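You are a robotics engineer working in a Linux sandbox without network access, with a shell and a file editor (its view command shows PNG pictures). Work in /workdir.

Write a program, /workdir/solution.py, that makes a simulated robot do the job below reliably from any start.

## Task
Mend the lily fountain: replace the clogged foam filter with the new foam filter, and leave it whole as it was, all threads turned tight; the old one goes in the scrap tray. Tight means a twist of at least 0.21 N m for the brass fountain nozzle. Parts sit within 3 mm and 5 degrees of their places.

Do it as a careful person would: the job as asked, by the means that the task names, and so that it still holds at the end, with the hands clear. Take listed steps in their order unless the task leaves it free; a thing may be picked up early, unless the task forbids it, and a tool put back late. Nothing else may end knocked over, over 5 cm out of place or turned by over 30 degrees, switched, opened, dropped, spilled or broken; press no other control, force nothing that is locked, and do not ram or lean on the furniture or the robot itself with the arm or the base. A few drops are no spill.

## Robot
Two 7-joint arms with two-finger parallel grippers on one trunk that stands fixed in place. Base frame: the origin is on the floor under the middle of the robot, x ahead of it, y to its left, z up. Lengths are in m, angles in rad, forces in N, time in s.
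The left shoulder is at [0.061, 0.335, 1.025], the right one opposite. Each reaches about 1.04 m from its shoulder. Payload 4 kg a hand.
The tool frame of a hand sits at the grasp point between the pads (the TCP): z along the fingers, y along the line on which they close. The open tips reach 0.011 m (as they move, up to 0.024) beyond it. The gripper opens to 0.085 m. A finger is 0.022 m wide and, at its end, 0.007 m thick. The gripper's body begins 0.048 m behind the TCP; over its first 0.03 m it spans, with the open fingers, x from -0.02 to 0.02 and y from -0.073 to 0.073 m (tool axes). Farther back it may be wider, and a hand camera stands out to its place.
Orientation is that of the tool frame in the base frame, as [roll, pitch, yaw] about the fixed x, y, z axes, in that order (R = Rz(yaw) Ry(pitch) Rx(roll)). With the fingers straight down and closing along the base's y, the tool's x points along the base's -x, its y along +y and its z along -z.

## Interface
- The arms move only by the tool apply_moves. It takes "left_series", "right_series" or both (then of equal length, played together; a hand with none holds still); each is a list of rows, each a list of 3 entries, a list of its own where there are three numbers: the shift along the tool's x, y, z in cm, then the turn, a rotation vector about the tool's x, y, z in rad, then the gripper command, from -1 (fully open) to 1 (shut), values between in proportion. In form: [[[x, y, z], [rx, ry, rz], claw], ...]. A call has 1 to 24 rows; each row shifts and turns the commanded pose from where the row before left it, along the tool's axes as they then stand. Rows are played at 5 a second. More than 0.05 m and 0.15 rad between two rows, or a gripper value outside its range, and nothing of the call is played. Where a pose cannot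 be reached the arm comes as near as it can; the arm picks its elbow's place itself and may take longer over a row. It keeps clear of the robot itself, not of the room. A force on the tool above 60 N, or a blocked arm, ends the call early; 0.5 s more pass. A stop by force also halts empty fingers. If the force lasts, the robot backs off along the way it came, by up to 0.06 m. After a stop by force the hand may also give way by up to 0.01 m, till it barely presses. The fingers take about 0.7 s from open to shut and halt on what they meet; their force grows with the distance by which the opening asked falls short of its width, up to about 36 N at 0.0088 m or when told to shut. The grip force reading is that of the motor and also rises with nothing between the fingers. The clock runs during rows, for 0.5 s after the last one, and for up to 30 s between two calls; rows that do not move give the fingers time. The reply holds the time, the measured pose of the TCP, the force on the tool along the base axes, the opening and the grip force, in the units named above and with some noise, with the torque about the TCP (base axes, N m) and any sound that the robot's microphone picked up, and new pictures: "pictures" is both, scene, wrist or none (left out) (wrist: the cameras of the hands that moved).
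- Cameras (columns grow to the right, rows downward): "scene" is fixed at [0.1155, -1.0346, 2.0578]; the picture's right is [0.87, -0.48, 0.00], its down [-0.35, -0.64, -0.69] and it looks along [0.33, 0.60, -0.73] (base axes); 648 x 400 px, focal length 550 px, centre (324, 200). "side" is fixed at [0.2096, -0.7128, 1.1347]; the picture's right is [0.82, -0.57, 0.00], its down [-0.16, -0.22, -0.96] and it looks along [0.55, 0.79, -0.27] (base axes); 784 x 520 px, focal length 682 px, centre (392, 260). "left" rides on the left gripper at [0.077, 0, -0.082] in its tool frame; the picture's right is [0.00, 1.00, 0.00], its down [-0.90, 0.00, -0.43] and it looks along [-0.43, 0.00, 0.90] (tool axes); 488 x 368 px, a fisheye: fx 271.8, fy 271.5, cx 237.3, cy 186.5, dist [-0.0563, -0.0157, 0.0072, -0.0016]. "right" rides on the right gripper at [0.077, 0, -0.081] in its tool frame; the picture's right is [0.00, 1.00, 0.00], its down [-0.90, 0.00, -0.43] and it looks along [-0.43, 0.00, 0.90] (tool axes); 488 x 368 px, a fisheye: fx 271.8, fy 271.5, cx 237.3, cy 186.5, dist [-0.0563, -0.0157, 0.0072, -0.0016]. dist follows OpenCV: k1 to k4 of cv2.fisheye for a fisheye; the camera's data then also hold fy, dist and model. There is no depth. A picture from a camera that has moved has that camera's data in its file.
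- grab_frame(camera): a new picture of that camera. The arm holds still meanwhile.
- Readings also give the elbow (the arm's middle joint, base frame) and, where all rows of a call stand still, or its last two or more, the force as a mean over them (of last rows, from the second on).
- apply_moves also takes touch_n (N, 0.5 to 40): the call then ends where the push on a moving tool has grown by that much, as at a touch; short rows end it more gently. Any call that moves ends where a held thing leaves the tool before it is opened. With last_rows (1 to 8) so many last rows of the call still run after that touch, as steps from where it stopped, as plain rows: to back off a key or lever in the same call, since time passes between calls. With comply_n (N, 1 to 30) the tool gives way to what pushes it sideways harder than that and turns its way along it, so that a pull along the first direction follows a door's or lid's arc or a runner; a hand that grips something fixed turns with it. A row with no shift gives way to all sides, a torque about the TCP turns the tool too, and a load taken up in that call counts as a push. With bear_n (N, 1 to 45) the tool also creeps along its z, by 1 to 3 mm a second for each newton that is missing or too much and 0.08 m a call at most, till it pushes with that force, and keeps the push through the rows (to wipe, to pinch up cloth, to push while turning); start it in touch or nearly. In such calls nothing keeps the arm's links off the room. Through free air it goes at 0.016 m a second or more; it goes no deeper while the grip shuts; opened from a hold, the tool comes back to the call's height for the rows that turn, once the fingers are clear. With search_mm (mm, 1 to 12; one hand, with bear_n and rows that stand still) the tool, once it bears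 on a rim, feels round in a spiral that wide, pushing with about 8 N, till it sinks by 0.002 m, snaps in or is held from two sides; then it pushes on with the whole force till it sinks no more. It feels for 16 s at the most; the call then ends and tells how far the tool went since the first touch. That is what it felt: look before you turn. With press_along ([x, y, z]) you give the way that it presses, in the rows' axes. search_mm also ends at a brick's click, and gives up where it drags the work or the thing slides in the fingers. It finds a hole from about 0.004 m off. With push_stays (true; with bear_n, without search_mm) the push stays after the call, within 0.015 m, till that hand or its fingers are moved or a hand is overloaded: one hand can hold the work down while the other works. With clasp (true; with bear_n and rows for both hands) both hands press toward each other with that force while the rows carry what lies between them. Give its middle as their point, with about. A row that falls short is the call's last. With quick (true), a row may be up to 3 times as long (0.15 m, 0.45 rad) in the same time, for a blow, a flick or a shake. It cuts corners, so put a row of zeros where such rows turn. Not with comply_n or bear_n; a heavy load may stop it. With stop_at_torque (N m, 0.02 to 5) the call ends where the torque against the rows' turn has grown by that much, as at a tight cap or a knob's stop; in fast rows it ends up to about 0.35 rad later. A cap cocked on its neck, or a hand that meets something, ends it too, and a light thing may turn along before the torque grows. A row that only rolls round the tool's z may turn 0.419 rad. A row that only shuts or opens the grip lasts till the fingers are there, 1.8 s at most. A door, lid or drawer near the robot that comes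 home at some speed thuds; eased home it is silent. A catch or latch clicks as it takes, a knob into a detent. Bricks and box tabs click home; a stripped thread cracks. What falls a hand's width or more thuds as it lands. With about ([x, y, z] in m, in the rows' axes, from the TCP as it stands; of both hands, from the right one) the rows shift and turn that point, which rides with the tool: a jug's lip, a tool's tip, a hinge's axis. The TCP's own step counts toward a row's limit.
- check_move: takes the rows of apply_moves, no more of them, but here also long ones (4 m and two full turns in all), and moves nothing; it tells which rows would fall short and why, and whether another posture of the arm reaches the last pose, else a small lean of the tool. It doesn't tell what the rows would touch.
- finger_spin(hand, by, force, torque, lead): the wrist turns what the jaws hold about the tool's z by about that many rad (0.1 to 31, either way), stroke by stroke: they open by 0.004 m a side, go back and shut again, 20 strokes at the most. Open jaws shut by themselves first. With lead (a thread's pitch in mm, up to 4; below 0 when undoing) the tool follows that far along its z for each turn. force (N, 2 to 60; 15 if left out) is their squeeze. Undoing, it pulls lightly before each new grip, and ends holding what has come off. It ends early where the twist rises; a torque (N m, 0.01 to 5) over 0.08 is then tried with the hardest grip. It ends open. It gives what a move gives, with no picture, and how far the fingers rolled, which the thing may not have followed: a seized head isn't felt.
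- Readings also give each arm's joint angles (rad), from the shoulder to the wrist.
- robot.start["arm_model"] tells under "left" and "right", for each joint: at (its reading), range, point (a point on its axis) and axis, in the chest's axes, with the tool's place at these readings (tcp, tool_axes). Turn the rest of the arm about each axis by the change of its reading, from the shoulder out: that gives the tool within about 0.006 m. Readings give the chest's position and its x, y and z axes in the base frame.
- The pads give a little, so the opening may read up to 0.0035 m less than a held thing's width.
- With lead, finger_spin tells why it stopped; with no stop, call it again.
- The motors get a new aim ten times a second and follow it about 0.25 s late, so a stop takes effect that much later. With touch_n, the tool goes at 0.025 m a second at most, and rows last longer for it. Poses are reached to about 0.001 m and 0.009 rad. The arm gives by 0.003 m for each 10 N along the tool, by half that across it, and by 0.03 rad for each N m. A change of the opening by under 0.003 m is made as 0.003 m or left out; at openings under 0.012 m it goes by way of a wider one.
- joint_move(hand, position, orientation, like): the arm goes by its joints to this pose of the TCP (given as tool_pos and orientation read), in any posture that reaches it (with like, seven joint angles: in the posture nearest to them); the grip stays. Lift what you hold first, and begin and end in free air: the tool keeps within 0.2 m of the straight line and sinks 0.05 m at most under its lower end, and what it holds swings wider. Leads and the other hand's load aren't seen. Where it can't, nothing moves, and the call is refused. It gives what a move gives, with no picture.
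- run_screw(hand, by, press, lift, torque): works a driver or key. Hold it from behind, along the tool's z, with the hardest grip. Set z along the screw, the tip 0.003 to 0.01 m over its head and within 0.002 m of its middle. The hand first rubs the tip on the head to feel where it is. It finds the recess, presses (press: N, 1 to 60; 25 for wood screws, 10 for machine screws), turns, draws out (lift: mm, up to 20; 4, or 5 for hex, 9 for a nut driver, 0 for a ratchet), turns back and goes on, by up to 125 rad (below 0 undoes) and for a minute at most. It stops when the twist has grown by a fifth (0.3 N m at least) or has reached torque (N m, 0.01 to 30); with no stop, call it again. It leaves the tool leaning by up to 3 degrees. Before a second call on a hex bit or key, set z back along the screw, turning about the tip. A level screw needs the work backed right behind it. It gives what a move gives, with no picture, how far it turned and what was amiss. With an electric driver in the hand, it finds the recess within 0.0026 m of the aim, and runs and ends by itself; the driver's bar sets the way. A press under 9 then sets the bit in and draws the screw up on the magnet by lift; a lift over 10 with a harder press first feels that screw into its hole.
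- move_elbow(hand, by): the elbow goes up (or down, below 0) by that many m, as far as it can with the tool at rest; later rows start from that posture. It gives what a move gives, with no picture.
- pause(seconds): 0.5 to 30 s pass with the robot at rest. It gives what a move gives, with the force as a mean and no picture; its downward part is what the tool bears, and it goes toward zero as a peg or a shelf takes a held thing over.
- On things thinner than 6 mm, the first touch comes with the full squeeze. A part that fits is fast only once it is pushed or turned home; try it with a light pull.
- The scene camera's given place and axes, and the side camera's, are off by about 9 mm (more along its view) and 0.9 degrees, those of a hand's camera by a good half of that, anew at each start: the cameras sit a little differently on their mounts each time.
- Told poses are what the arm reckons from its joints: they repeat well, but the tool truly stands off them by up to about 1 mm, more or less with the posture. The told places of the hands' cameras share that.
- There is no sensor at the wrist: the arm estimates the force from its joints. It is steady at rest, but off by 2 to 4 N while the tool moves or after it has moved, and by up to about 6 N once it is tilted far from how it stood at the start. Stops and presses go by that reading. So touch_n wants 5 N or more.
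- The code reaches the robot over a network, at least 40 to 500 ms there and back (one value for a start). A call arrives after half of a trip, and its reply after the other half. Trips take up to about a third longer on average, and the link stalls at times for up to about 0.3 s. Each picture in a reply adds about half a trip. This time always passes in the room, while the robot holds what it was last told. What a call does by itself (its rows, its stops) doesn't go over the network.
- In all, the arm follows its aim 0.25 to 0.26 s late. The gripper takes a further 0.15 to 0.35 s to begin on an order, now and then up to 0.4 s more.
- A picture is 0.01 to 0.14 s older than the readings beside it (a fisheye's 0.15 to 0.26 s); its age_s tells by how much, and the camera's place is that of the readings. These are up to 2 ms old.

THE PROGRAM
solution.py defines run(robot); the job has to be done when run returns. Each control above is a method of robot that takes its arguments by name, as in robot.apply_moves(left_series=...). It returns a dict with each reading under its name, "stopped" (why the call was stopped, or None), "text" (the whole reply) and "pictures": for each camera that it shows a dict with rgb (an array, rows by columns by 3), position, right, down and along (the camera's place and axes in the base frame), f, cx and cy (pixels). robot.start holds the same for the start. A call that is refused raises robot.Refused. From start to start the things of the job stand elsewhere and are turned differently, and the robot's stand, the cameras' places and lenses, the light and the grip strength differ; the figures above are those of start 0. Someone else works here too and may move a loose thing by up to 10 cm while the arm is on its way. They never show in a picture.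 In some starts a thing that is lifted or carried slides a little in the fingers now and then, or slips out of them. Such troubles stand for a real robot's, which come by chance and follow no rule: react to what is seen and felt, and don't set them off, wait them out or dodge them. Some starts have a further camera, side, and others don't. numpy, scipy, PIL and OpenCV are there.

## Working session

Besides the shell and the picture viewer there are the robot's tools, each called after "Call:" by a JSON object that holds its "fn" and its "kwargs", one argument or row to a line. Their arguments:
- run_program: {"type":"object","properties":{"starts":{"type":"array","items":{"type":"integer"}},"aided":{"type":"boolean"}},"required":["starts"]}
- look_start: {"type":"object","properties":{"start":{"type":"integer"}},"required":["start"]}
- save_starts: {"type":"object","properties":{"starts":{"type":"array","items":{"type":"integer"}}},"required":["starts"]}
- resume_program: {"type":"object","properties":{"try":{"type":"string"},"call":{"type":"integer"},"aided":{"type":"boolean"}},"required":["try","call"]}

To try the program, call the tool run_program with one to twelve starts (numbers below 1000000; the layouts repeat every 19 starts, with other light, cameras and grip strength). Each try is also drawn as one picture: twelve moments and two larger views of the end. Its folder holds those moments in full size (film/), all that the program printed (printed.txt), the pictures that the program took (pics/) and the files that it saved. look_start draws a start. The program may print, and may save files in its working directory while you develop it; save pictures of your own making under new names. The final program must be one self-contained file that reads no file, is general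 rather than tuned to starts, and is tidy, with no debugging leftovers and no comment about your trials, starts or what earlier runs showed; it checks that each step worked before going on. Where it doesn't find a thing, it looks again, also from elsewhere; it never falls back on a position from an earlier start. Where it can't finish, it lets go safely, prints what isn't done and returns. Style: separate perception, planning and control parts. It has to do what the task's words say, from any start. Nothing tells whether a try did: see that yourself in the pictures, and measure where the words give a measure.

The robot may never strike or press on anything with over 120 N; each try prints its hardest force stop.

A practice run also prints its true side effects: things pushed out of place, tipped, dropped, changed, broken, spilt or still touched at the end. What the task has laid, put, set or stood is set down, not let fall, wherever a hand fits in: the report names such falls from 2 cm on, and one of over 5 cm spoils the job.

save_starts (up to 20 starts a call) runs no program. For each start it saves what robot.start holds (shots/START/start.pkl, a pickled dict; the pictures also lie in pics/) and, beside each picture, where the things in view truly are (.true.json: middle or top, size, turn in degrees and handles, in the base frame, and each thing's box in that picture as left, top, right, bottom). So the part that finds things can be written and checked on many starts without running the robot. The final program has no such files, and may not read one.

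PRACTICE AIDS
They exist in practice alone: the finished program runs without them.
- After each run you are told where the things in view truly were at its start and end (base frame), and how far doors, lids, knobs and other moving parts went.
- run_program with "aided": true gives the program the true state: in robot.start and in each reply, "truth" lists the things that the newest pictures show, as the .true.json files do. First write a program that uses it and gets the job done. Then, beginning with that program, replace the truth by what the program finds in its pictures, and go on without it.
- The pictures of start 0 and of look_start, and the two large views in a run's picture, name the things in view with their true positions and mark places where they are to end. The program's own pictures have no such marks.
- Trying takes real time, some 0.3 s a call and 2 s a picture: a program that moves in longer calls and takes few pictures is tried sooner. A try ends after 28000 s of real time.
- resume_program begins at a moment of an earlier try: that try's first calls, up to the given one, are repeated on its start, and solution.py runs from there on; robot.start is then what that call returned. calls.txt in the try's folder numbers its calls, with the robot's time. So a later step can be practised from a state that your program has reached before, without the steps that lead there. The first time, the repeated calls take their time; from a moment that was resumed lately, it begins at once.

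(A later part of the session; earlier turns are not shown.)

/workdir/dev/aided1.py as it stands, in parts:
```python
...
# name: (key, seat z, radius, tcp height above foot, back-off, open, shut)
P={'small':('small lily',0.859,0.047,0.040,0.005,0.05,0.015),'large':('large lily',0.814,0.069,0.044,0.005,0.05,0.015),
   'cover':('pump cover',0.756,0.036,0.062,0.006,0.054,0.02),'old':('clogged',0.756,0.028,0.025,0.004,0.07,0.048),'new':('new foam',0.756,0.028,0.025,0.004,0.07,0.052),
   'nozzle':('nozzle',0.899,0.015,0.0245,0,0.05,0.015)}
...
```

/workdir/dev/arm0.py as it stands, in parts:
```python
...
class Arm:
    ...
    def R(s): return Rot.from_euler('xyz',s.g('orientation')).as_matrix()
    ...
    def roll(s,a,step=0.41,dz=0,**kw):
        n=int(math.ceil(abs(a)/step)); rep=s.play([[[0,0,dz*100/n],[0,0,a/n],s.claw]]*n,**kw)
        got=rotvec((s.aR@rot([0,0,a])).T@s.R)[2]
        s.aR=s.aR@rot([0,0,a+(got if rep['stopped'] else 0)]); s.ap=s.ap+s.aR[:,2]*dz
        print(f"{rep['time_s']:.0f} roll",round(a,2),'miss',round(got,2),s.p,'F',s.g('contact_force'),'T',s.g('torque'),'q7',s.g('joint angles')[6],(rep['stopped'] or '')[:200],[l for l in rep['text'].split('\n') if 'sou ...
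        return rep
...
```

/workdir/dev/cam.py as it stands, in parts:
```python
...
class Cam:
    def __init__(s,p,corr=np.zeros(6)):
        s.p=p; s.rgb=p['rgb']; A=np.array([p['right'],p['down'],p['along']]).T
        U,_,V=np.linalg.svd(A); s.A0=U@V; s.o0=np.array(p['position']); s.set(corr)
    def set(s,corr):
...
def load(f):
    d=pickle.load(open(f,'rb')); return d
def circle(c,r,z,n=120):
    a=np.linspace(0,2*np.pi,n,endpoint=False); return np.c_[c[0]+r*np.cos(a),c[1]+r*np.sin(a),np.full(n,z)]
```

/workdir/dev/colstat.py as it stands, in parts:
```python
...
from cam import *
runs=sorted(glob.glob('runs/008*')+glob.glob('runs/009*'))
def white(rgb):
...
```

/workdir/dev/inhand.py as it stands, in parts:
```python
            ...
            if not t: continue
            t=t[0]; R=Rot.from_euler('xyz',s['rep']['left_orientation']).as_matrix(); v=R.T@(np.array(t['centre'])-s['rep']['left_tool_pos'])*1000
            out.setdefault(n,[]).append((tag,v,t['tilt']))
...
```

View /tmp/a.png

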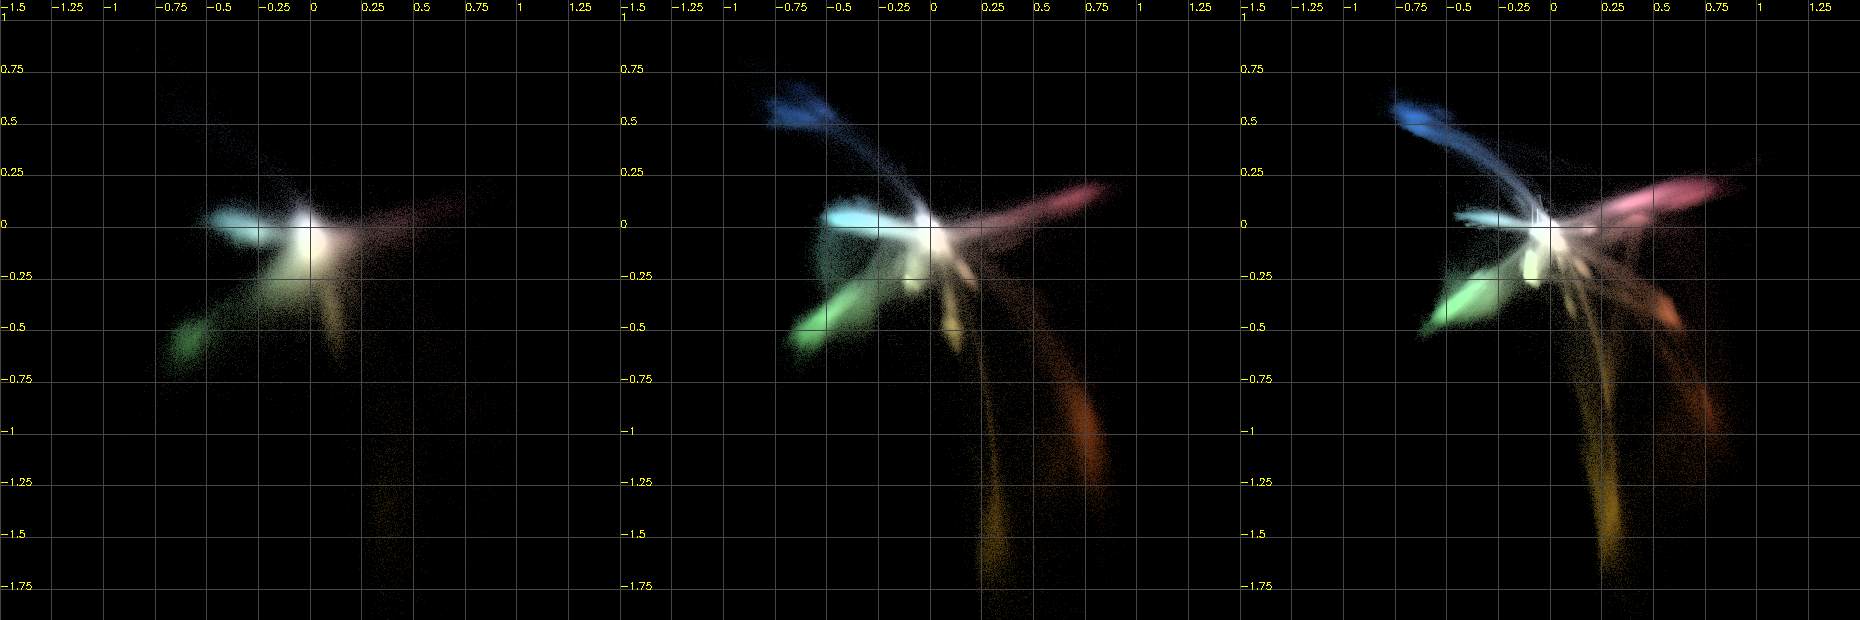

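```bash
mkdir -p /workdir/src; cd /workdir; cat > src/00_head.py <<'E'
"""Mend the lily fountain: change its foam filter and put it together again.

The file has four parts: what is known of the things (models), perception, planning and control.
Lengths are in m and angles in rad, in the robot's base frame unless said otherwise.
"""
import itertools
import math
from dataclasses import dataclass, field

import cv2
import numpy as np
from scipy import ndimage
from scipy.optimize import least_squares
from scipy.spatial.transform import Rotation

UP = np.array([0.0, 0.0, 1.0])


class Failure(Exception):
    """A step of the job could not be done."""


class Lost(Exception):
    """The held part has left the fingers."""


def rot(vector):
    return Rotation.from_rotvec(vector).as_matrix()


def rotvec(matrix):
    return Rotation.from_matrix(matrix).as_rotvec()


def heading(angle):
    return np.array([math.cos(angle), math.sin(angle), 0.0])


def bearing(vector):
    return math.atan2(vector[1], vector[0])


def wrap(angle, period=2 * math.pi):
    return (angle + period / 2) % period - period / 2


def flat(vector):
    return np.array([vector[0], vector[1], 0.0])


def norm(vector):
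    return float(np.linalg.norm(vector))


@dataclass
class Pose:
    """A rigid placement. A part's origin is the middle of its foot, its z the axis of its bore."""
    p: np.ndarray
    R: np.ndarray = field(default_factory=lambda: np.eye(3))

    def __matmul__(self, other):
        return Pose(self.p + self.R @ other.p, self.R @ other.R)

    def inverse(self):
        return Pose(-self.R.T @ self.p, self.R.T)

    def apply(self, points):
        return points @ self.R.T + self.p

    def moved(self, shift):
        return Pose(self.p + shift, self.R)

    def turned(self, vector, about):
        turn = rot(vector)
        return Pose(about + turn @ (self.p - about), turn @ self.R)

    def on_axis(self, height):
        return self.p + height * self.R[:, 2]

    @property
    def lean(self):
        return math.acos(np.clip(self.R[2, 2], -1, 1))


E
cat > dev/core.py <<'E'
exec(open('src/00_head.py').read())
class Shape:
    def __init__(self, colour, pieces, lobes=0):
        self.colour=colour
        a=np.linspace(0,2*math.pi,64,endpoint=False)
        self.pieces=[]
        for piece in pieces:
            rings=[]
            for r,z,*wave in piece:
                dr,dz=wave or (0,0)
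                rr=r+dr*np.cos(8*a); rings.append(np.c_[rr*np.cos(a),rr*np.sin(a),z+dz*np.cos(8*a)]/1000)
            self.pieces.append(np.vstack(rings))
def finger_boxes(width):
    half, tip = width/2, 0.024-0.013*(width/0.085)**2
    boxes=[]
    for side in (-1,1):
        for x,(y0,y1),(z0,z1) in ((0.011,(half,half+0.008),(tip-0.038,tip)),(0.011,(half,half+0.018),(tip-0.045,tip-0.022)),(0.014,(half+0.002,half+0.031),(tip-0.06,tip-0.038)),(0.02,(0.012,max(0.062,half+0.031)),(-0.09,tip-0.055))):
            boxes.append([(-x,min(side*y0,side*y1),z0),(x,max(side*y0,side*y1),z1)])
    return np.array(boxes)
def corners(boxes):
    pick=np.array(list(itertools.product((0,1),repeat=3)))
    return boxes[:,pick,np.arange(3)]
def ramp(x,a,b): return np.clip((x-a)/(b-a),0,1)
COL={'blue':lambda a,b,v: ramp(a,-0.2,-0.35)*ramp(b,0.2,0.33),
 'teal':lambda a,b,v: ramp(a,-0.1,-0.22)*ramp(abs(b-0.02),0.2,0.13),
 'green':lambda a,b,v: ramp(a,-0.17,-0.3)*ramp(b,-0.12,-0.22),
 'pink':lambda a,b,v: ramp(a,0.15,0.3)*ramp(b,-0.08,0.0),
 'brass':lambda a,b,v: ramp(b,-0.5,-0.8)*ramp(a,0.0,0.1)*ramp(v,0.08,0.14),
 'brown':lambda a,b,v: ramp(abs(a-0.1),0.16,0.09)*ramp(abs(b+0.52),0.26,0.17),
 'black':lambda a,b,v: ramp(np.hypot(a,b+0.03),0.22,0.13)*ramp(v,0.7,0.2)}
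def white_of(rgb):
    px=rgb[40:230,60:430].reshape(-1,3).astype(float); v=px.mean(1); s=np.ptp(px,axis=1)/(px.max(1)+1)
    return np.median(px[(v>np.percentile(v,40))&(s<0.4)],0)
class View:
    def __init__(self,picture,tool,width,white,mount):
        self.pic=picture; self.tool=tool; self.width=width
        u,_,vt=np.linalg.svd(np.array([picture['right'],picture['down'],picture['along']]).T)
        self.told=Pose(np.array(picture['position']),u@vt)
        self.image=(cv2.GaussianBlur(picture['rgb'].astype('f4'),(0,0),0.7)+2)/(white+2).astype('f4')
        log=np.log(self.image); self.chroma=(log[...,0]-log[...,1],log[...,2]-log[...,1],self.image.max(2))
        self.maps={}; self.remount(mount)
    def camera(self,mount): return self.told@Pose(mount[:3],rot(mount[3:6]))
    def remount(self,mount):
        self.pose=self.camera(mount); h,w=self.image.shape[:2]
        mask=np.zeros((h,w),'u1')
        for box in corners(finger_boxes(self.width)):
            cv2.fillConvexPoly(mask,cv2.convexHull(np.round(self.project(self.tool.apply(box))).astype('i4')),1)
        v,u=np.mgrid[:h,:w]
        self.hidden=(cv2.dilate(mask,np.ones((9,9),'u1'))>0)|(np.hypot(u-self.pic['cx'],v-self.pic['cy'])>0.96*self.pic['f'])
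    def colour(self,name):
        if name not in self.maps: self.maps[name]=COL[name](*self.chroma).astype('f4')
        return self.maps[name]
    def pixels(self,q):
        p=self.pic; r=np.hypot(q[...,0],q[...,1])+1e-12; t=np.arctan2(r,q[...,2])
        d=t*np.polyval([*p['dist'][::-1],1],np.minimum(t,1.3)**2)/r
        return np.stack([p['cx']+p['f']*d*q[...,0],p['cy']+p['fy']*d*q[...,1]],-1)
    def project(self,points): return self.pixels(self.pose.inverse().apply(points))
    def sees(self,uv):
        h,w=self.hidden.shape; u,v=np.round(uv).astype(int).reshape(-1,2).T
        ok=(u>=3)&(u<w-3)&(v>=3)&(v<h-3); ok[ok]=~self.hidden[v[ok],u[ok]]
        return ok.reshape(uv.shape[:-1])
def sample(image,uv):
    return cv2.remap(image,uv[...,0].astype('f4'),uv[...,1].astype('f4'),cv2.INTER_LINEAR,borderMode=cv2.BORDER_REPLICATE)
def outline(view,shape,placed,spacing=3.0,index=False):
    """placed: the shape's pose in the camera frame"""
    hulls=[];out=[]
    for k,piece in enumerate(shape.pieces):
        uv=view.pixels(placed.apply(piece)); order=cv2.convexHull(uv.astype('f4'),returnPoints=False)[:,0]
        order=np.r_[order,order[0]]; arc=np.r_[0,np.cumsum(np.linalg.norm(np.diff(uv[order],axis=0),axis=1))]
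        at=np.linspace(0,arc[-1],int(np.clip(arc[-1]/spacing,16,220)),endpoint=False)
        j=np.searchsorted(arc,at,side='right')-1; t=((at-arc[j])/np.maximum(arc[j+1]-arc[j],1e-9))[:,None]
        pts=piece[order[j]]*(1-t)+piece[order[j+1]]*t
        e=view.pixels(placed.apply(pts)); tan=np.roll(e,-1,0)-np.roll(e,1,0); n=np.c_[tan[:,1],-tan[:,0]]; n/=np.linalg.norm(n,axis=1)[:,None]+1e-12
        hulls.append(e); out.append((pts,e,n,np.c_[np.full(len(j),k),order[j],order[j+1],t]))
    res=[]
    for k,(pts,e,n,idx) in enumerate(out):
        keep=view.sees(e)
        for m,(_,e2,n2,_) in enumerate(out):
            if m!=k: keep&=((e@n2.T-(e2*n2).sum(1)).max(1)>1.0)
        res.append((pts[keep],e[keep],n[keep],idx[keep]))
    return [np.vstack(x) for x in zip(*res)][:4 if index else 3]
def find_edges(view,colour,uv,normals,span):
    if not len(uv): return np.zeros(0),np.zeros(0,bool)
    step=0.5; s=np.arange(-span-4,span+4+step,step); line=uv[:,None]+s[None,:,None]*normals[:,None]
    rgb=sample(view.image,line); member=sample(view.colour(colour),line)
    slope=np.linalg.norm(np.gradient(ndimage.gaussian_filter1d(rgb,1.2,axis=1),axis=1),axis=2)
    mean=ndimage.uniform_filter1d(member,5,axis=1); contrast=np.roll(mean,5,1)-np.roll(mean,-5,1)
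    peak=(slope>=np.roll(slope,1,1))&(slope>np.roll(slope,-1,1))&(abs(s)<=span)&(contrast>0.3)&view.sees(line)
    score=peak*np.sqrt(slope)*contrast*np.exp(-0.5*(s/span)**2)
    k=np.clip(score.argmax(1),1,len(s)-2); i=np.arange(len(k)); a,b,c=slope[i,k-1],slope[i,k],slope[i,k+1]
    return s[k]+step*np.clip(0.5*(a-c)/np.minimum(a-2*b+c,-1e-9),-1,1),score[i,k]>0
def refine(layout,sigma,spans,x=None):
    sigma=np.array(sigma,float); x=np.zeros(len(sigma)) if x is None else x
    for span in spans:
        found=[];total=0
        for view,shape,placed in layout(x):
            pts,uv,n=outline(view,shape,placed); off,ok=find_edges(view,shape.colour,uv,n,span)
            found.append((pts[ok],(uv+off[:,None]*n)[ok],n[ok])); total+=len(pts)
        def misses(x):
            return np.concatenate([((view.pixels(placed.apply(pts))-e)*n).sum(1) for (view,_,placed),(pts,e,n) in zip(layout(x),found)])
        for _ in range(4):
            r=misses(x); J=np.array([(misses(x+d)-r)/1e-3 for d in np.diag(sigma*1e-3)]).T
            w=1/(1+(r/max(0.6,span/5))**2)
            x=x-sigma*np.linalg.solve((J.T*w)@J+np.eye(len(x)),(J.T*w)@r+x/sigma)
    r=misses(x)
    return x,(abs(r)<1.5).sum()/max(total,1),r
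PROF={'basin':('teal',[[(78,0),(92,20),(100.5,41),(100.5,45)]]),
 'nozzle':('brass',[[(14,0),(14,15),(10,24),(4,34)]]),
 'new':('blue',[[(28,0),(28,24)]]),'old':('brown',[[(28,0),(28,24)]]),
 'cover':('black',[[(35,0),(35,34),(31,38)],[(16,38),(16,58)]]),
 'large':('green',[[(22,0),(66,17,2,0),(66,20,2,0)],[(14,10),(14,45)]]),
 'small':('pink',[[(22,0),(44.5,18,1.5,0),(44.5,21,1.5,0)],[(14,10),(14,40)]])}
SH={k:Shape(*v) for k,v in PROF.items()}
import pickle,glob
KEY={'small':'small lily','large':'large lily','cover':'pump cover','old':'clogged','new':'new foam','nozzle':'nozzle','basin':'basin'}
HH={'small':0.040,'large':0.045,'cover':0.058,'old':0.024,'new':0.024,'nozzle':0.034,'basin':0.171}
def loadview(f,white,mount=np.zeros(6)):
    d=pickle.load(open(f,'rb')); r=d['rep']
    v=View(d['pic'],Pose(np.array(r['left_tool_pos']),Rotation.from_euler('xyz',r['left_orientation']).as_matrix()),r['left_gripper_width'],white,mount)
    v.truth={k:t for k in KEY for t in d['truth'] or [] if KEY[k] in t['name']}; v.name=f; return v
def tpose(v,k):
    t=v.truth[k]; return Pose(np.array(t['centre'])-HH[k]/2*UP,rot(UP*math.radians(t['yaw'])))
def draw(v,items,s=2,fing=False):
    im=cv2.resize((255*np.clip(v.image/1.3,0,1)**0.75).astype('u1'),None,fx=s,fy=s,interpolation=cv2.INTER_CUBIC)
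    if fing:
        c,_=cv2.findContours(cv2.resize(v.hidden.astype('u1'),None,fx=s,fy=s,interpolation=0),cv2.RETR_LIST,cv2.CHAIN_APPROX_NONE); cv2.drawContours(im,c,-1,(0,255,255),1)
    for shape,pose in items:
        pts,uv,n=outline(v,shape,v.pose.inverse()@pose); off,ok=find_edges(v,shape.colour,uv,n,4)
        for e,g,o in zip(uv,uv+off[:,None]*n,ok):
            cv2.circle(im,tuple(np.round((e+0.5)*s-0.5).astype(int).tolist()),1,(255,255,0) if o else (255,0,0),-1)
    cv2.putText(im,v.name.split('/')[-2][4:]+' '+v.name.split('snap_')[-1][:-9],(3,12),0,0.45,(255,255,0),1)
    return im
def show(ims,cols,out='/tmp/a.png'):
    ims=list(ims)
    while len(ims)%cols: ims.append(ims[0]*0)
    cv2.imwrite(out,np.vstack([np.hstack(ims[i:i+cols]) for i in range(0,len(ims),cols)])[...,::-1])
RUNS=sorted(glob.glob('runs/008*')+glob.glob('runs/009*'))
E
cat > dev/t1.py <<'E'
exec(open('dev/core.py').read())
import time
cal={}
for d in RUNS:
    fs=sorted(glob.glob(d+'/snap*left.pkl')); w=white_of(pickle.load(open(fs[0],'rb'))['pic']['rgb'])
    res=[]
    for sel in (fs[:5],[f for f in fs if any(k in f for k in('_cal','nozzle_on','nozzle_held','large_at','cover_at','old_hover','_tight','_end','cover_hover'))][:12]):
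        vs=[loadview(f,w) for f in sel]; c=tpose(vs[0],'basin'); c.p[2]=0.74
        lay=lambda x:[(v,SH['basin'],v.camera(x[:6]).inverse()@c.moved(x[6:9])) for v in vs]
        t=time.time(); x,sup,r=refine(lay,[0.01]*3+[0.02]*3+[0.02,0.02,0.01],(16,10,5,3,2))
        print(d[5:],len(vs),np.round(x*1000,1),'sup %.2f'%sup,'mean %.2f sd %.2f'%(np.median(r),1.48*np.median(abs(r-np.median(r)))),'%.1fs'%(time.time()-t))
    cal[d]=(w,x,c.moved(x[6:9]))
pickle.dump({k:(w,x,c.p) for k,(w,x,c) in cal.items()},open('dev/cal1.pkl','wb'))
d='runs/009_start11'; w,x,c=cal[d]; ims=[]
for n,k in [('002_cal','basin'),('old_at','basin'),('nozzle_put','nozzle'),('small_at','small'),('small_left','small'),('large_at','large'),('large_left','large'),('cover_put','cover')]:
    v=loadview(sorted(glob.glob(d+f'/snap*{n}_left.pkl'))[0],w,x); ims.append(draw(v,[(SH[k],c if k=='basin' else tpose(v,k))],s=1.3,fing=True))
show(ims,3)
E
python3 dev/t1.py
```

```text
008_start0 5 [ -3.5   0.7   0.2   4.8   6.6 -10.9   1.   -0.3  -1.1] sup 0.72 mean 0.03 sd 0.26 0.1s
008_start0 6 [ -3.2   0.5  -1.    1.6   7.2 -11.4   1.    0.2  -0.1] sup 0.74 mean 0.01 sd 0.31 0.1s
008_start1 5 [ 0.2  5.4 -7.2  2.6 13.2 -5.9 -0.5 -0.4  2.3] sup 0.72 mean 0.01 sd 0.32 0.1s
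008_start1 12 [ 3.8  4.5 -5.7  0.3  0.2 -2.7 -0.4 -0.7  2.7] sup 0.74 mean 0.05 sd 0.68 0.2s
008_start2 5 [ -2.3  -2.8   5.1 -15.3   6.4  13.8  -0.7   0.8  -2.7] sup 0.72 mean -0.03 sd 0.33 0.1s
008_start2 6 [ -2.   -2.6   5.5 -14.7   5.7  13.3  -0.7   0.9  -2.7] sup 0.73 mean -0.03 sd 0.33 0.1s
008_start4 5 [-1.1  0.7 -4.6 -2.4  9.1  1.2 -0.  -0.7 -0.7] sup 0.72 mean 0.03 sd 0.28 0.1s
008_start4 12 [  0.8  -0.7  -5.5 -10.1   2.4   3.9   0.1  -0.7   1.2] sup 0.73 mean 0.08 sd 0.55 0.2s
009_start10 5 [-5.8  2.8 -2.5 -2.2  5.1 -2.   1.2 -0.5  0.2] sup 0.70 mean -0.01 sd 0.32 0.1s
009_start10 12 [-2.9  3.1 -2.1  0.4  1.  -2.  -0.1  0.9  0.3] sup 0.75 mean 0.06 sd 0.59 0.2s
009_start11 5 [-1.1  0.3  0.2 -2.8  6.1 -7.  -1.7 -0.3 -1.4] sup 0.71 mean -0.00 sd 0.23 0.1s
009_start11 12 [-0.2  0.8 -1.4 -5.3  1.6 -5.2 -1.4 -0.6  1.1] sup 0.75 mean 0.00 sd 0.36 0.2s
009_start12 5 [ 3.  -0.3  4.6 -3.7  4.6  1.8 -0.  -0.9  0.1] sup 0.71 mean 0.00 sd 0.23 0.1s
009_start12 12 [ 2.8 -0.4  4.3 -3.8  6.9  0.3 -0.2 -0.5  0.9] sup 0.75 mean 0.07 sd 0.45 0.2s
009_start13 5 [-9.6 -3.4  4.8  2.7 -0.3  5.1 -0.8 -0.4  1.7] sup 0.71 mean 0.02 sd 0.24 0.1s
009_start13 12 [ -5.9  -4.7   6.1  -1.  -12.1   0.   -0.5  -0.1   1.2] sup 0.72 mean 0.09 sd 0.56 0.2s
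009_start14 5 [  0.2  -1.9  -8.1 -12.6   0.7   4.4  -0.2  -1.1   2.6] sup 0.71 mean -0.00 sd 0.25 0.1s
009_start14 10 [ -0.2  -4.   -5.9 -14.1   4.8  -0.1  -0.6  -0.4   0.4] sup 0.75 mean 0.08 sd 0.47 0.1s
009_start15 5 [ 1.1  4.3 -9.8 -2.   0.4 12.6 -1.6 -0.2 -1.1] sup 0.73 mean -0.01 sd 0.22 0.1s
009_start15 12 [ -0.2   3.6 -11.5  -6.6   3.6  13.7  -1.6  -0.3   0.9] sup 0.75 mean 0.06 sd 0.42 0.2s
009_start3 5 [ 3.1 -0.4  1.7  5.7  9.4  2.2  0.2  0.7  0.4] sup 0.72 mean 0.03 sd 0.30 0.1s
009_start3 12 [ 4.3 -1.4  2.3  4.6  5.4  0.5 -0.1  0.5  0.6] sup 0.71 mean 0.06 sd 0.46 0.2s
009_start5 5 [-4.8  4.1 -2.1 13.1  2.7 -5.5 -0.6  1.7 -0.9] sup 0.72 mean 0.01 sd 0.21 0.1s
009_start5 6 [-5.   4.6 -1.6 15.1  2.1 -4.7 -0.4  1.3 -1.2] sup 0.73 mean 0.03 sd 0.26 0.1s
009_start6 5 [ 8.4 -2.6 -7.3 -5.9 -4.1 -4.6  0.7 -0.9  2.2] sup 0.72 mean -0.03 sd 0.37 0.1s
009_start6 10 [ 6.5 -3.7 -3.2 -4.1  1.1 -2.6  1.3 -0.5 -1.3] sup 0.70 mean 0.04 sd 0.71 0.1s
009_start7 5 [ 1.1 -2.3  1.1 -8.4  1.4  5.   0.4 -0.6  0.7] sup 0.72 mean 0.02 sd 0.22 0.1s
009_start7 12 [  0.9  -3.4   1.2 -10.6   0.6   5.9   0.2  -1.    0.8] sup 0.74 mean 0.12 sd 0.42 0.2s
009_start8 5 [ 4.  -2.8 -2.  -7.9 -1.1 -0.8 -0.5  1.  -0.4] sup 0.71 mean -0.03 sd 0.30 0.1s
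009_start8 12 [ 4.7 -2.7 -2.4 -8.  -3.4 -2.4 -0.5  1.   1. ] sup 0.74 mean 0.07 sd 0.50 0.2s
009_start9 5 [-2.2 -2.3  2.4 -5.9 12.3 -5.7 -0.8 -0.2  1.8] sup 0.71 mean -0.03 sd 0.31 0.1s
009_start9 10 [-2.7 -2.7  3.5 -4.8 13.  -2.8 -0.9 -0.4  0.9] sup 0.73 mean 0.02 sd 0.51 0.1s
```

View /tmp/a.png

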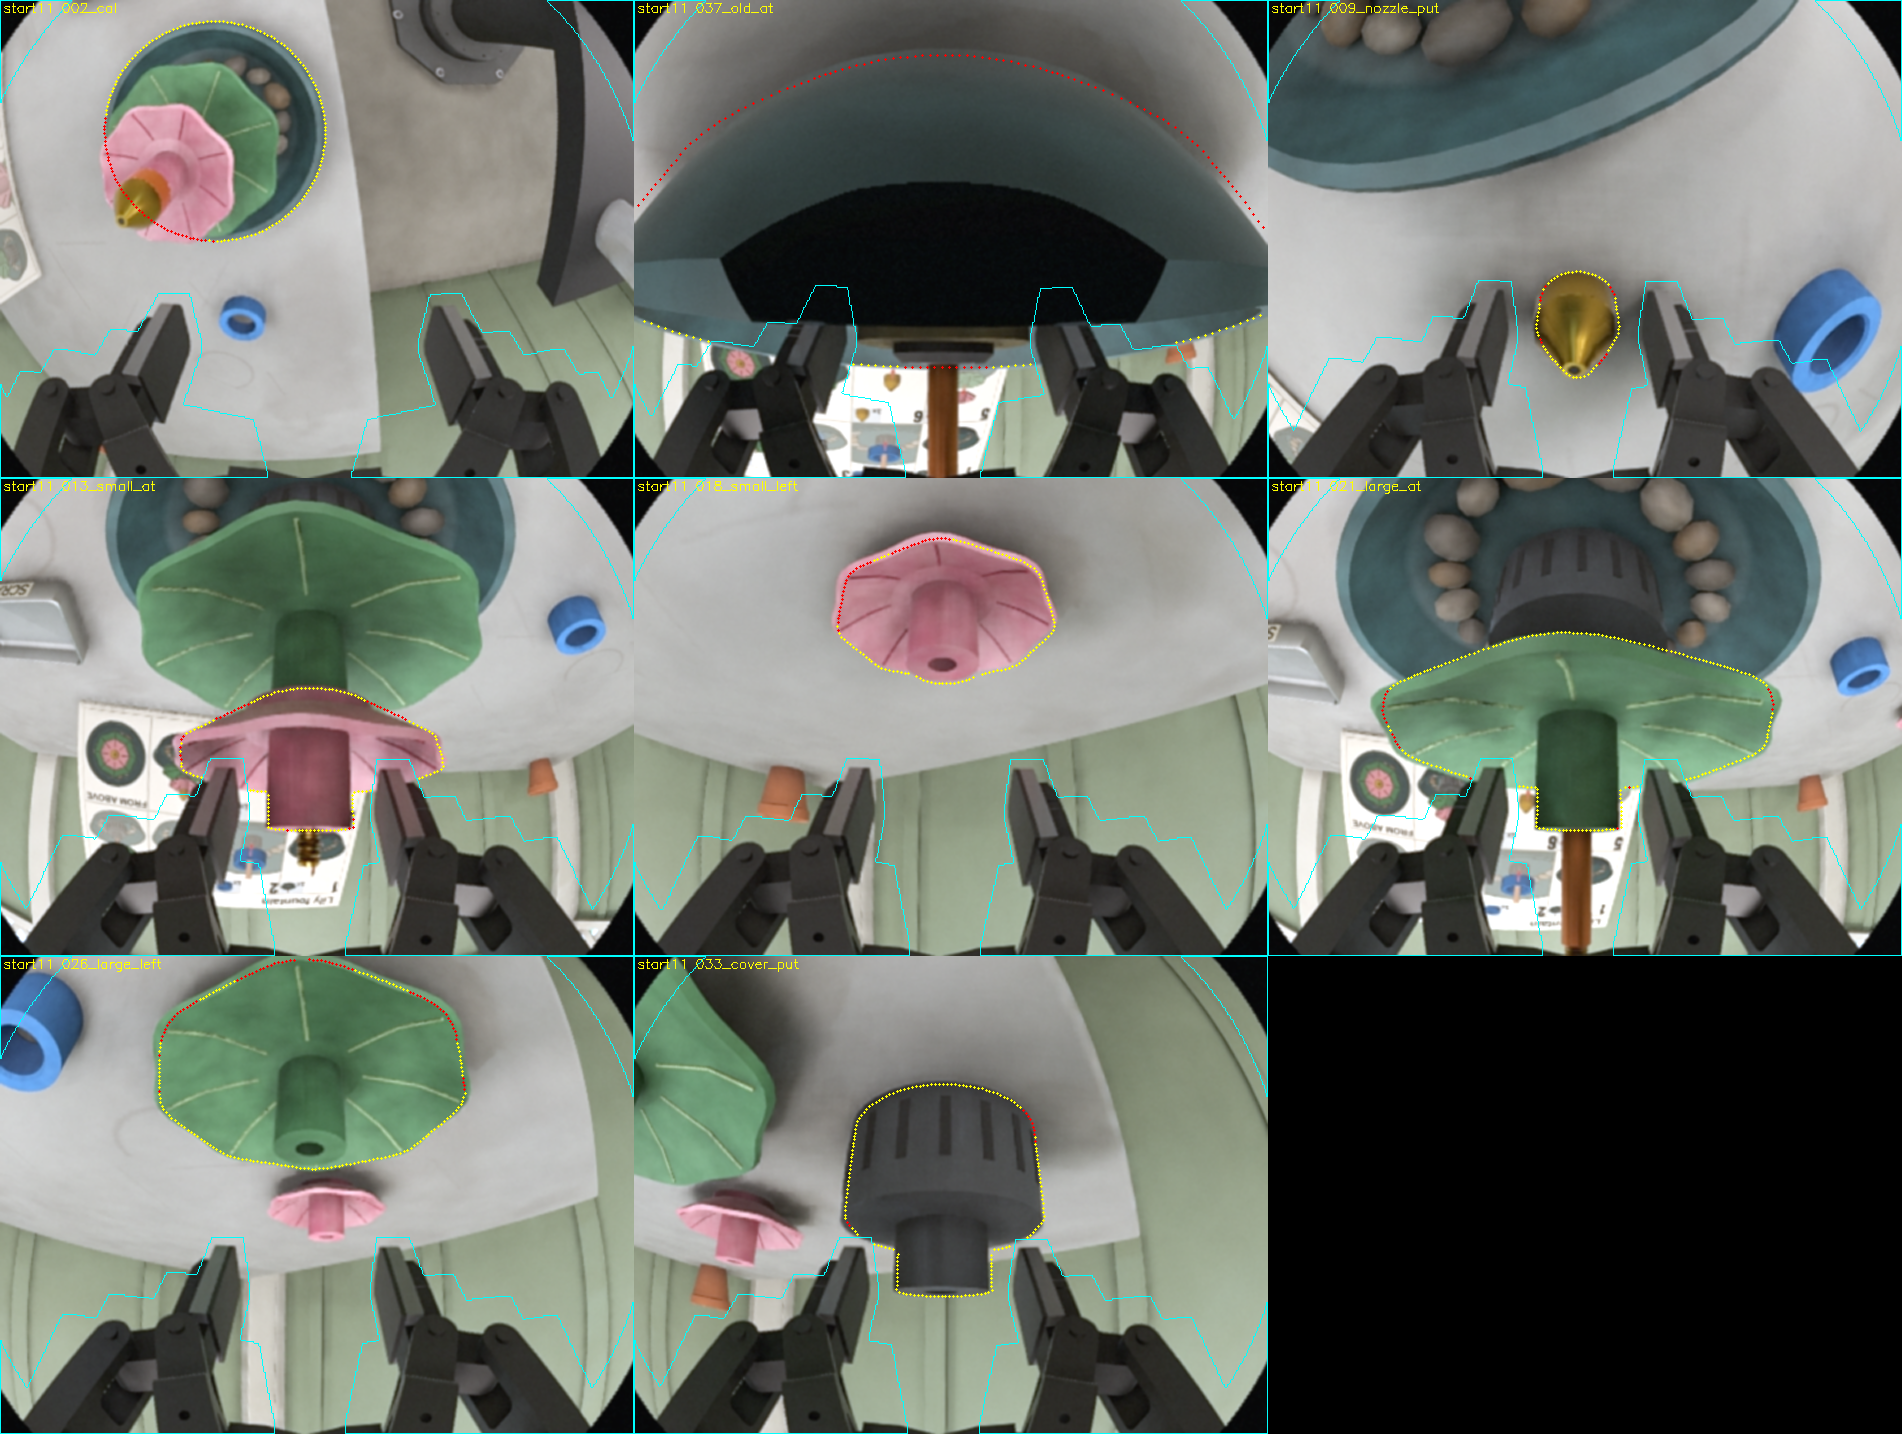

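```bash
cd /workdir; cat > dev/t2.py <<'E'
exec(open('dev/core.py').read())
import time,copy
cal={k:(w,x,p) for k,(w,x,p) in pickle.load(open('dev/cal1.pkl','rb')).items()}
GEN={'basin':(lambda s:[[(s[0],0),(s[1],15),(s[2],30),(s[3],s[4]),(s[5],45)]],[78,88,96,100.5,41,100.5]),
 'nozzle':(lambda s:[[(s[0],0),(s[1],s[2]),(s[3],24),(s[4],34)]],[14,14,15,10,4]),
 'new':(lambda s:[[(s[0],0),(s[1],s[2])]],[28,28,24]),'old':(lambda s:[[(s[0],0),(s[1],s[2])]],[28,28,24]),
 'cover':(lambda s:[[(s[0],0),(s[1],s[2]),(s[3],s[4])],[(s[5],38),(s[5],s[6])]],[35,35,34,31,38,16,58]),
 'large':(lambda s:[[(s[0],0),(s[1],s[2],s[3],s[4]),(s[5],s[6],s[3],s[4])],[(s[7],10),(s[7],s[8])]],[22,67,16,2,0,67,20,14,45]),
 'small':(lambda s:[[(s[0],0),(s[1],s[2],s[3],s[4]),(s[5],s[6],s[3],s[4])],[(s[7],10),(s[7],s[8])]],[22,45.5,18,1.5,0,45.5,21,14,40])}
S={k:np.array(v[1],float) for k,v in GEN.items()}
def mk(k,s): return Shape(PROF[k][0],GEN[k][0](s))
def items(f):
    p=f[:-9].split('_'); n,tag=p[-2],p[-1]
    if tag=='cal' or tag=='end': return ['basin','large','small','nozzle']
    if (n,tag)==('nozzle','on'): return ['basin','large','small','nozzle']
    if tag in('at','put','left','hover') and n in SH and not (n=='old' and tag in('at','put')): return [n]+(['basin'] if n in('cover','large') and tag=='at' and int(p[-3])<40 else [])
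    return []
use=[d for d in RUNS if d[5:] in('008_start1','008_start4','009_start3','009_start7','009_start10','009_start11','009_start13','009_start9')]
V={d:[(loadview(f,cal[d][0],cal[d][1]),items(f)) for f in sorted(glob.glob(d+'/snap*left.pkl')) if items(f)] for d in use}
def tp(v,k):
    p=tpose(v,k)
    for z in (0.74,0.744,0.756,0.814,0.859,0.899):
        if abs(p.p[2]-z)<0.0016: p.p[2]=z
    return p
for it in range(4):
    shp={k:mk(k,S[k]) for k in S}
    for d in use:
        w,x,_=cal[d]; obs=[(v,k,tp(v,k)) for v,ks in V[d] for k in ks if k in v.truth]
        lay=lambda x:[(v,shp[k],v.camera(x[:6]).inverse()@p.moved(x[6:9])) for v,k,p in obs]
        x,sup,r=refine(lay,[0.01]*3+[0.02]*3+[0.001]*3,(5,3),x=np.r_[x[:6],0,0,0]); cal[d]=(w,x,0)
        for v,_ in V[d]: v.remount(x)
        if it==3: print(d[5:],np.round(x*1000,1),'%.2f sd %.2f'%(sup,1.48*np.median(abs(r))))
    for k in S:
      for rep in range(2):
        sh=mk(k,S[k]); per=[mk(k,S[k]+e) for e in np.eye(len(S[k]))*0.01]; A=np.eye(len(S[k]))*0.5; b=np.zeros(len(S[k])); rs=[]
        for d in use:
            for v,ks in V[d]:
                if k not in ks or k not in v.truth: continue
                p=tp(v,k).moved(cal[d][1][6:9]); pl=lambda x:v.pose.inverse()@Pose(p.p+x[:3],rot(x[3]*UP)@p.R); sig=np.array([0.0006]*3+[0.01])
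                x,sup,r=refine(lambda x:[(v,sh,pl(x))],sig,(4,))
                pts,uv,n,idx=outline(v,sh,pl(x),index=True); off,ok=find_edges(v,sh.colour,uv,n,3)
                if ok.sum()<15: continue
                idx=idx[ok]; n=n[ok]; e=(uv[ok]+off[ok,None]*n); pi,i0,i1=idx[:,:3].astype(int).T; t=idx[:,3:]
                def res(s,x):
                    allp=np.vstack(s.pieces); o=np.r_[0,np.cumsum([len(q) for q in s.pieces])][pi]
                    return ((v.pixels(pl(x).apply(allp[o+i0]*(1-t)+allp[o+i1]*t))-e)*n).sum(1)
                r=res(sh,x); Js=np.array([(res(q,x)-r)/0.01 for q in per]).T; Jp=np.array([(res(sh,x+q)-r)/1e-3 for q in np.diag(sig*1e-3)]).T
                w=0.15/(1+r**2); H=np.linalg.inv((Jp.T*w)@Jp+np.eye(4)); C=(Js.T*w)@Jp
                A+=(Js.T*w)@Js-C@H@C.T; b+=(Js.T*w)@r-C@H@((Jp.T*w)@r+x/sig); rs.append(r)
        S[k]=S[k]-np.linalg.solve(A,b)
      if it==3: print(k,np.round(S[k],1),'sd %.2f'%(1.48*np.median(abs(np.concatenate(rs)))),len(rs))
pickle.dump(cal,open('dev/cal2.pkl','wb')); pickle.dump({k:(PROF[k][0],GEN[k][0](np.round(S[k],1).tolist())) for k in S},open('dev/prof.pkl','wb'))
E
time python3 dev/t2.py
```

```text
008_start1 [ 4.4  2.6 -5.3 -2.7  1.2 -5.6 -0.5  0.1  0.4] 0.77 sd 0.85
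008_start4 [  0.9  -0.9  -5.6 -10.9   4.4   1.7   0.2  -0.2   0.2] 0.73 sd 0.79
009_start10 [-3.6  2.3 -2.  -1.4  4.  -0.9  0.   0.9 -0.9] 0.77 sd 0.83
009_start11 [ 0.8  0.1 -0.1 -6.7 -1.1 -6.8 -0.5 -0.3 -0.6] 0.79 sd 0.81
009_start13 [ -5.8  -5.6   5.9  -2.2 -10.5  -0.4  -0.8   0.2  -0. ] 0.78 sd 0.74
009_start3 [ 5.3 -2.1  2.5  2.4  0.5 -2.3  0.   0.  -0.4] 0.74 sd 0.85
009_start7 [ 1.7 -3.3  1.2 -9.8  0.3  4.7  0.2 -0.4  0.1] 0.72 sd 0.74
009_start9 [-1.3 -2.3  4.2 -4.3  8.7 -3.  -0.3 -0.1  0.2] 0.72 sd 0.85
basin [ 78.   87.7  94.7 101.1  43.  100.4] sd 0.21 63
nozzle [13.5 13.5 16.7  9.1  3.3] sd 0.51 77
new [28.1 28.  24. ] sd 0.18 16
old [28.1 28.  23.9] sd 0.26 16
cover [35.2 35.2 35.  34.9 35.9 16.  57.7] sd 0.32 46
large [22.  67.1 18.6  3.3  0.2 65.4 20.7 13.9 44.6] sd 0.51 93
small [23.1 45.3 19.   2.4  0.1 43.3 21.  14.  39.9] sd 0.45 93
real	0m28.166s
user	0m25.764s
sys	0m2.552s
```

```bash
cd /workdir; python3 - <<'E'
s=open('dev/core.py').read()
s=s.replace("hulls.append(e); out.append((pts,e,n,np.c_[np.full(len(j),k),order[j],order[j+1],t]))","hulls.append(abs(wrap(order[j+1]-order[j],64))<=2); out.append((pts,e,n,np.c_[np.full(len(j),k),order[j],order[j+1],t]))")
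s=s.replace("        keep=view.sees(e)\n","        keep=view.sees(e)&hulls[k]\n")
open('dev/core.py','w').write(s)
s=open('dev/t2.py').read()
s=s.replace("'nozzle':(lambda s:[[(s[0],0),(s[1],s[2]),(s[3],24),(s[4],34)]],[14,14,15,10,4])","'nozzle':(lambda s:[[(s[0],0),(s[1],s[2]),(s[3],22),(s[5],28),(s[4],34)]],[14,14,15,11,4,7.5])")
open('dev/t2.py','w').write(s)
E
python3 dev/t2.py | tail -7; cat > dev/t3.py <<'E'
exec(open('dev/core.py').read())
SH={k:Shape(*v) for k,v in pickle.load(open('dev/prof.pkl','rb')).items()}
cal=pickle.load(open('dev/cal2.pkl','rb')); d='runs/009_start11'; w,x,_=cal[d]; ims=[]
for n,k,box in [('nozzle_put','nozzle',(180,180,300,300)),('003_cal','nozzle',None),('002_cal','nozzle',None),('nozzle_left','nozzle',None),('small_at','small',None),('small_left','small',None),('large_at','large',None),('large_left','large',None)]:
    v=loadview(sorted(glob.glob(d+f'/snap*{n}_left.pkl'))[0],w,x); p=tpose(v,k)
    y,sup,r=refine(lambda x:[(v,SH[k],v.pose.inverse()@Pose(p.p+x[:3],rot(x[3]*UP)@p.R))],[0.002]*2+[0.0005,0.03],(5,3,2)); print(n,np.round(y*1000,1),sup); p=Pose(p.p+y[:3],rot(y[3]*UP)@p.R)
    uv=v.project(p.apply(np.vstack(SH[k].pieces))); c=(uv.max(0)+uv.min(0))/2; h=np.ptp(uv,axis=0).max()/2+8; s=235/h
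    im=draw(v,[(SH[k],p)],s=s); im=cv2.getRectSubPix(im,(470,470),tuple((c*s).tolist())); ims.append(im)
show(ims,4)
E
python3 dev/t3.py
```

```text
basin [ 78.   87.6  94.6 101.1  43.1 100.3] sd 0.20 63
nozzle [13.4 13.5 16.7 10.2  3.3  6.8] sd 0.51 77
new [28. 28. 24.] sd 0.18 16
old [28.1 28.  23.8] sd 0.26 16
cover [35.2 35.2 34.9 34.9 35.8 15.9 57.6] sd 0.31 46
large [22.  68.  18.9  2.4 -0.  66.1 20.8 13.9 44.6] sd 0.24 93
small [23.1 46.  19.1  1.5 -0.  44.2 20.9 14.  39.9] sd 0.30 93
nozzle_put [-0.3 -0.6 -0.3  0.7] 0.7027027027027027
003_cal [-1.2  0.3  0.1 -0.7] 0.8275862068965517
002_cal [-1.3  0.2 -0.1  0.2] 0.8260869565217391
nozzle_left [-0.4 -1.3 -0.1  0.3] 0.5714285714285714
small_at [-0.3  0.1  0.2 -3.6] 0.6888888888888889
small_left [-0.4 -1.1 -0.1  9.2] 0.975
large_at [-0.3  0.1  0.5 -6.2] 0.9444444444444444
large_left [-0.8 -0.3  0.2  5. ] 1.0
```

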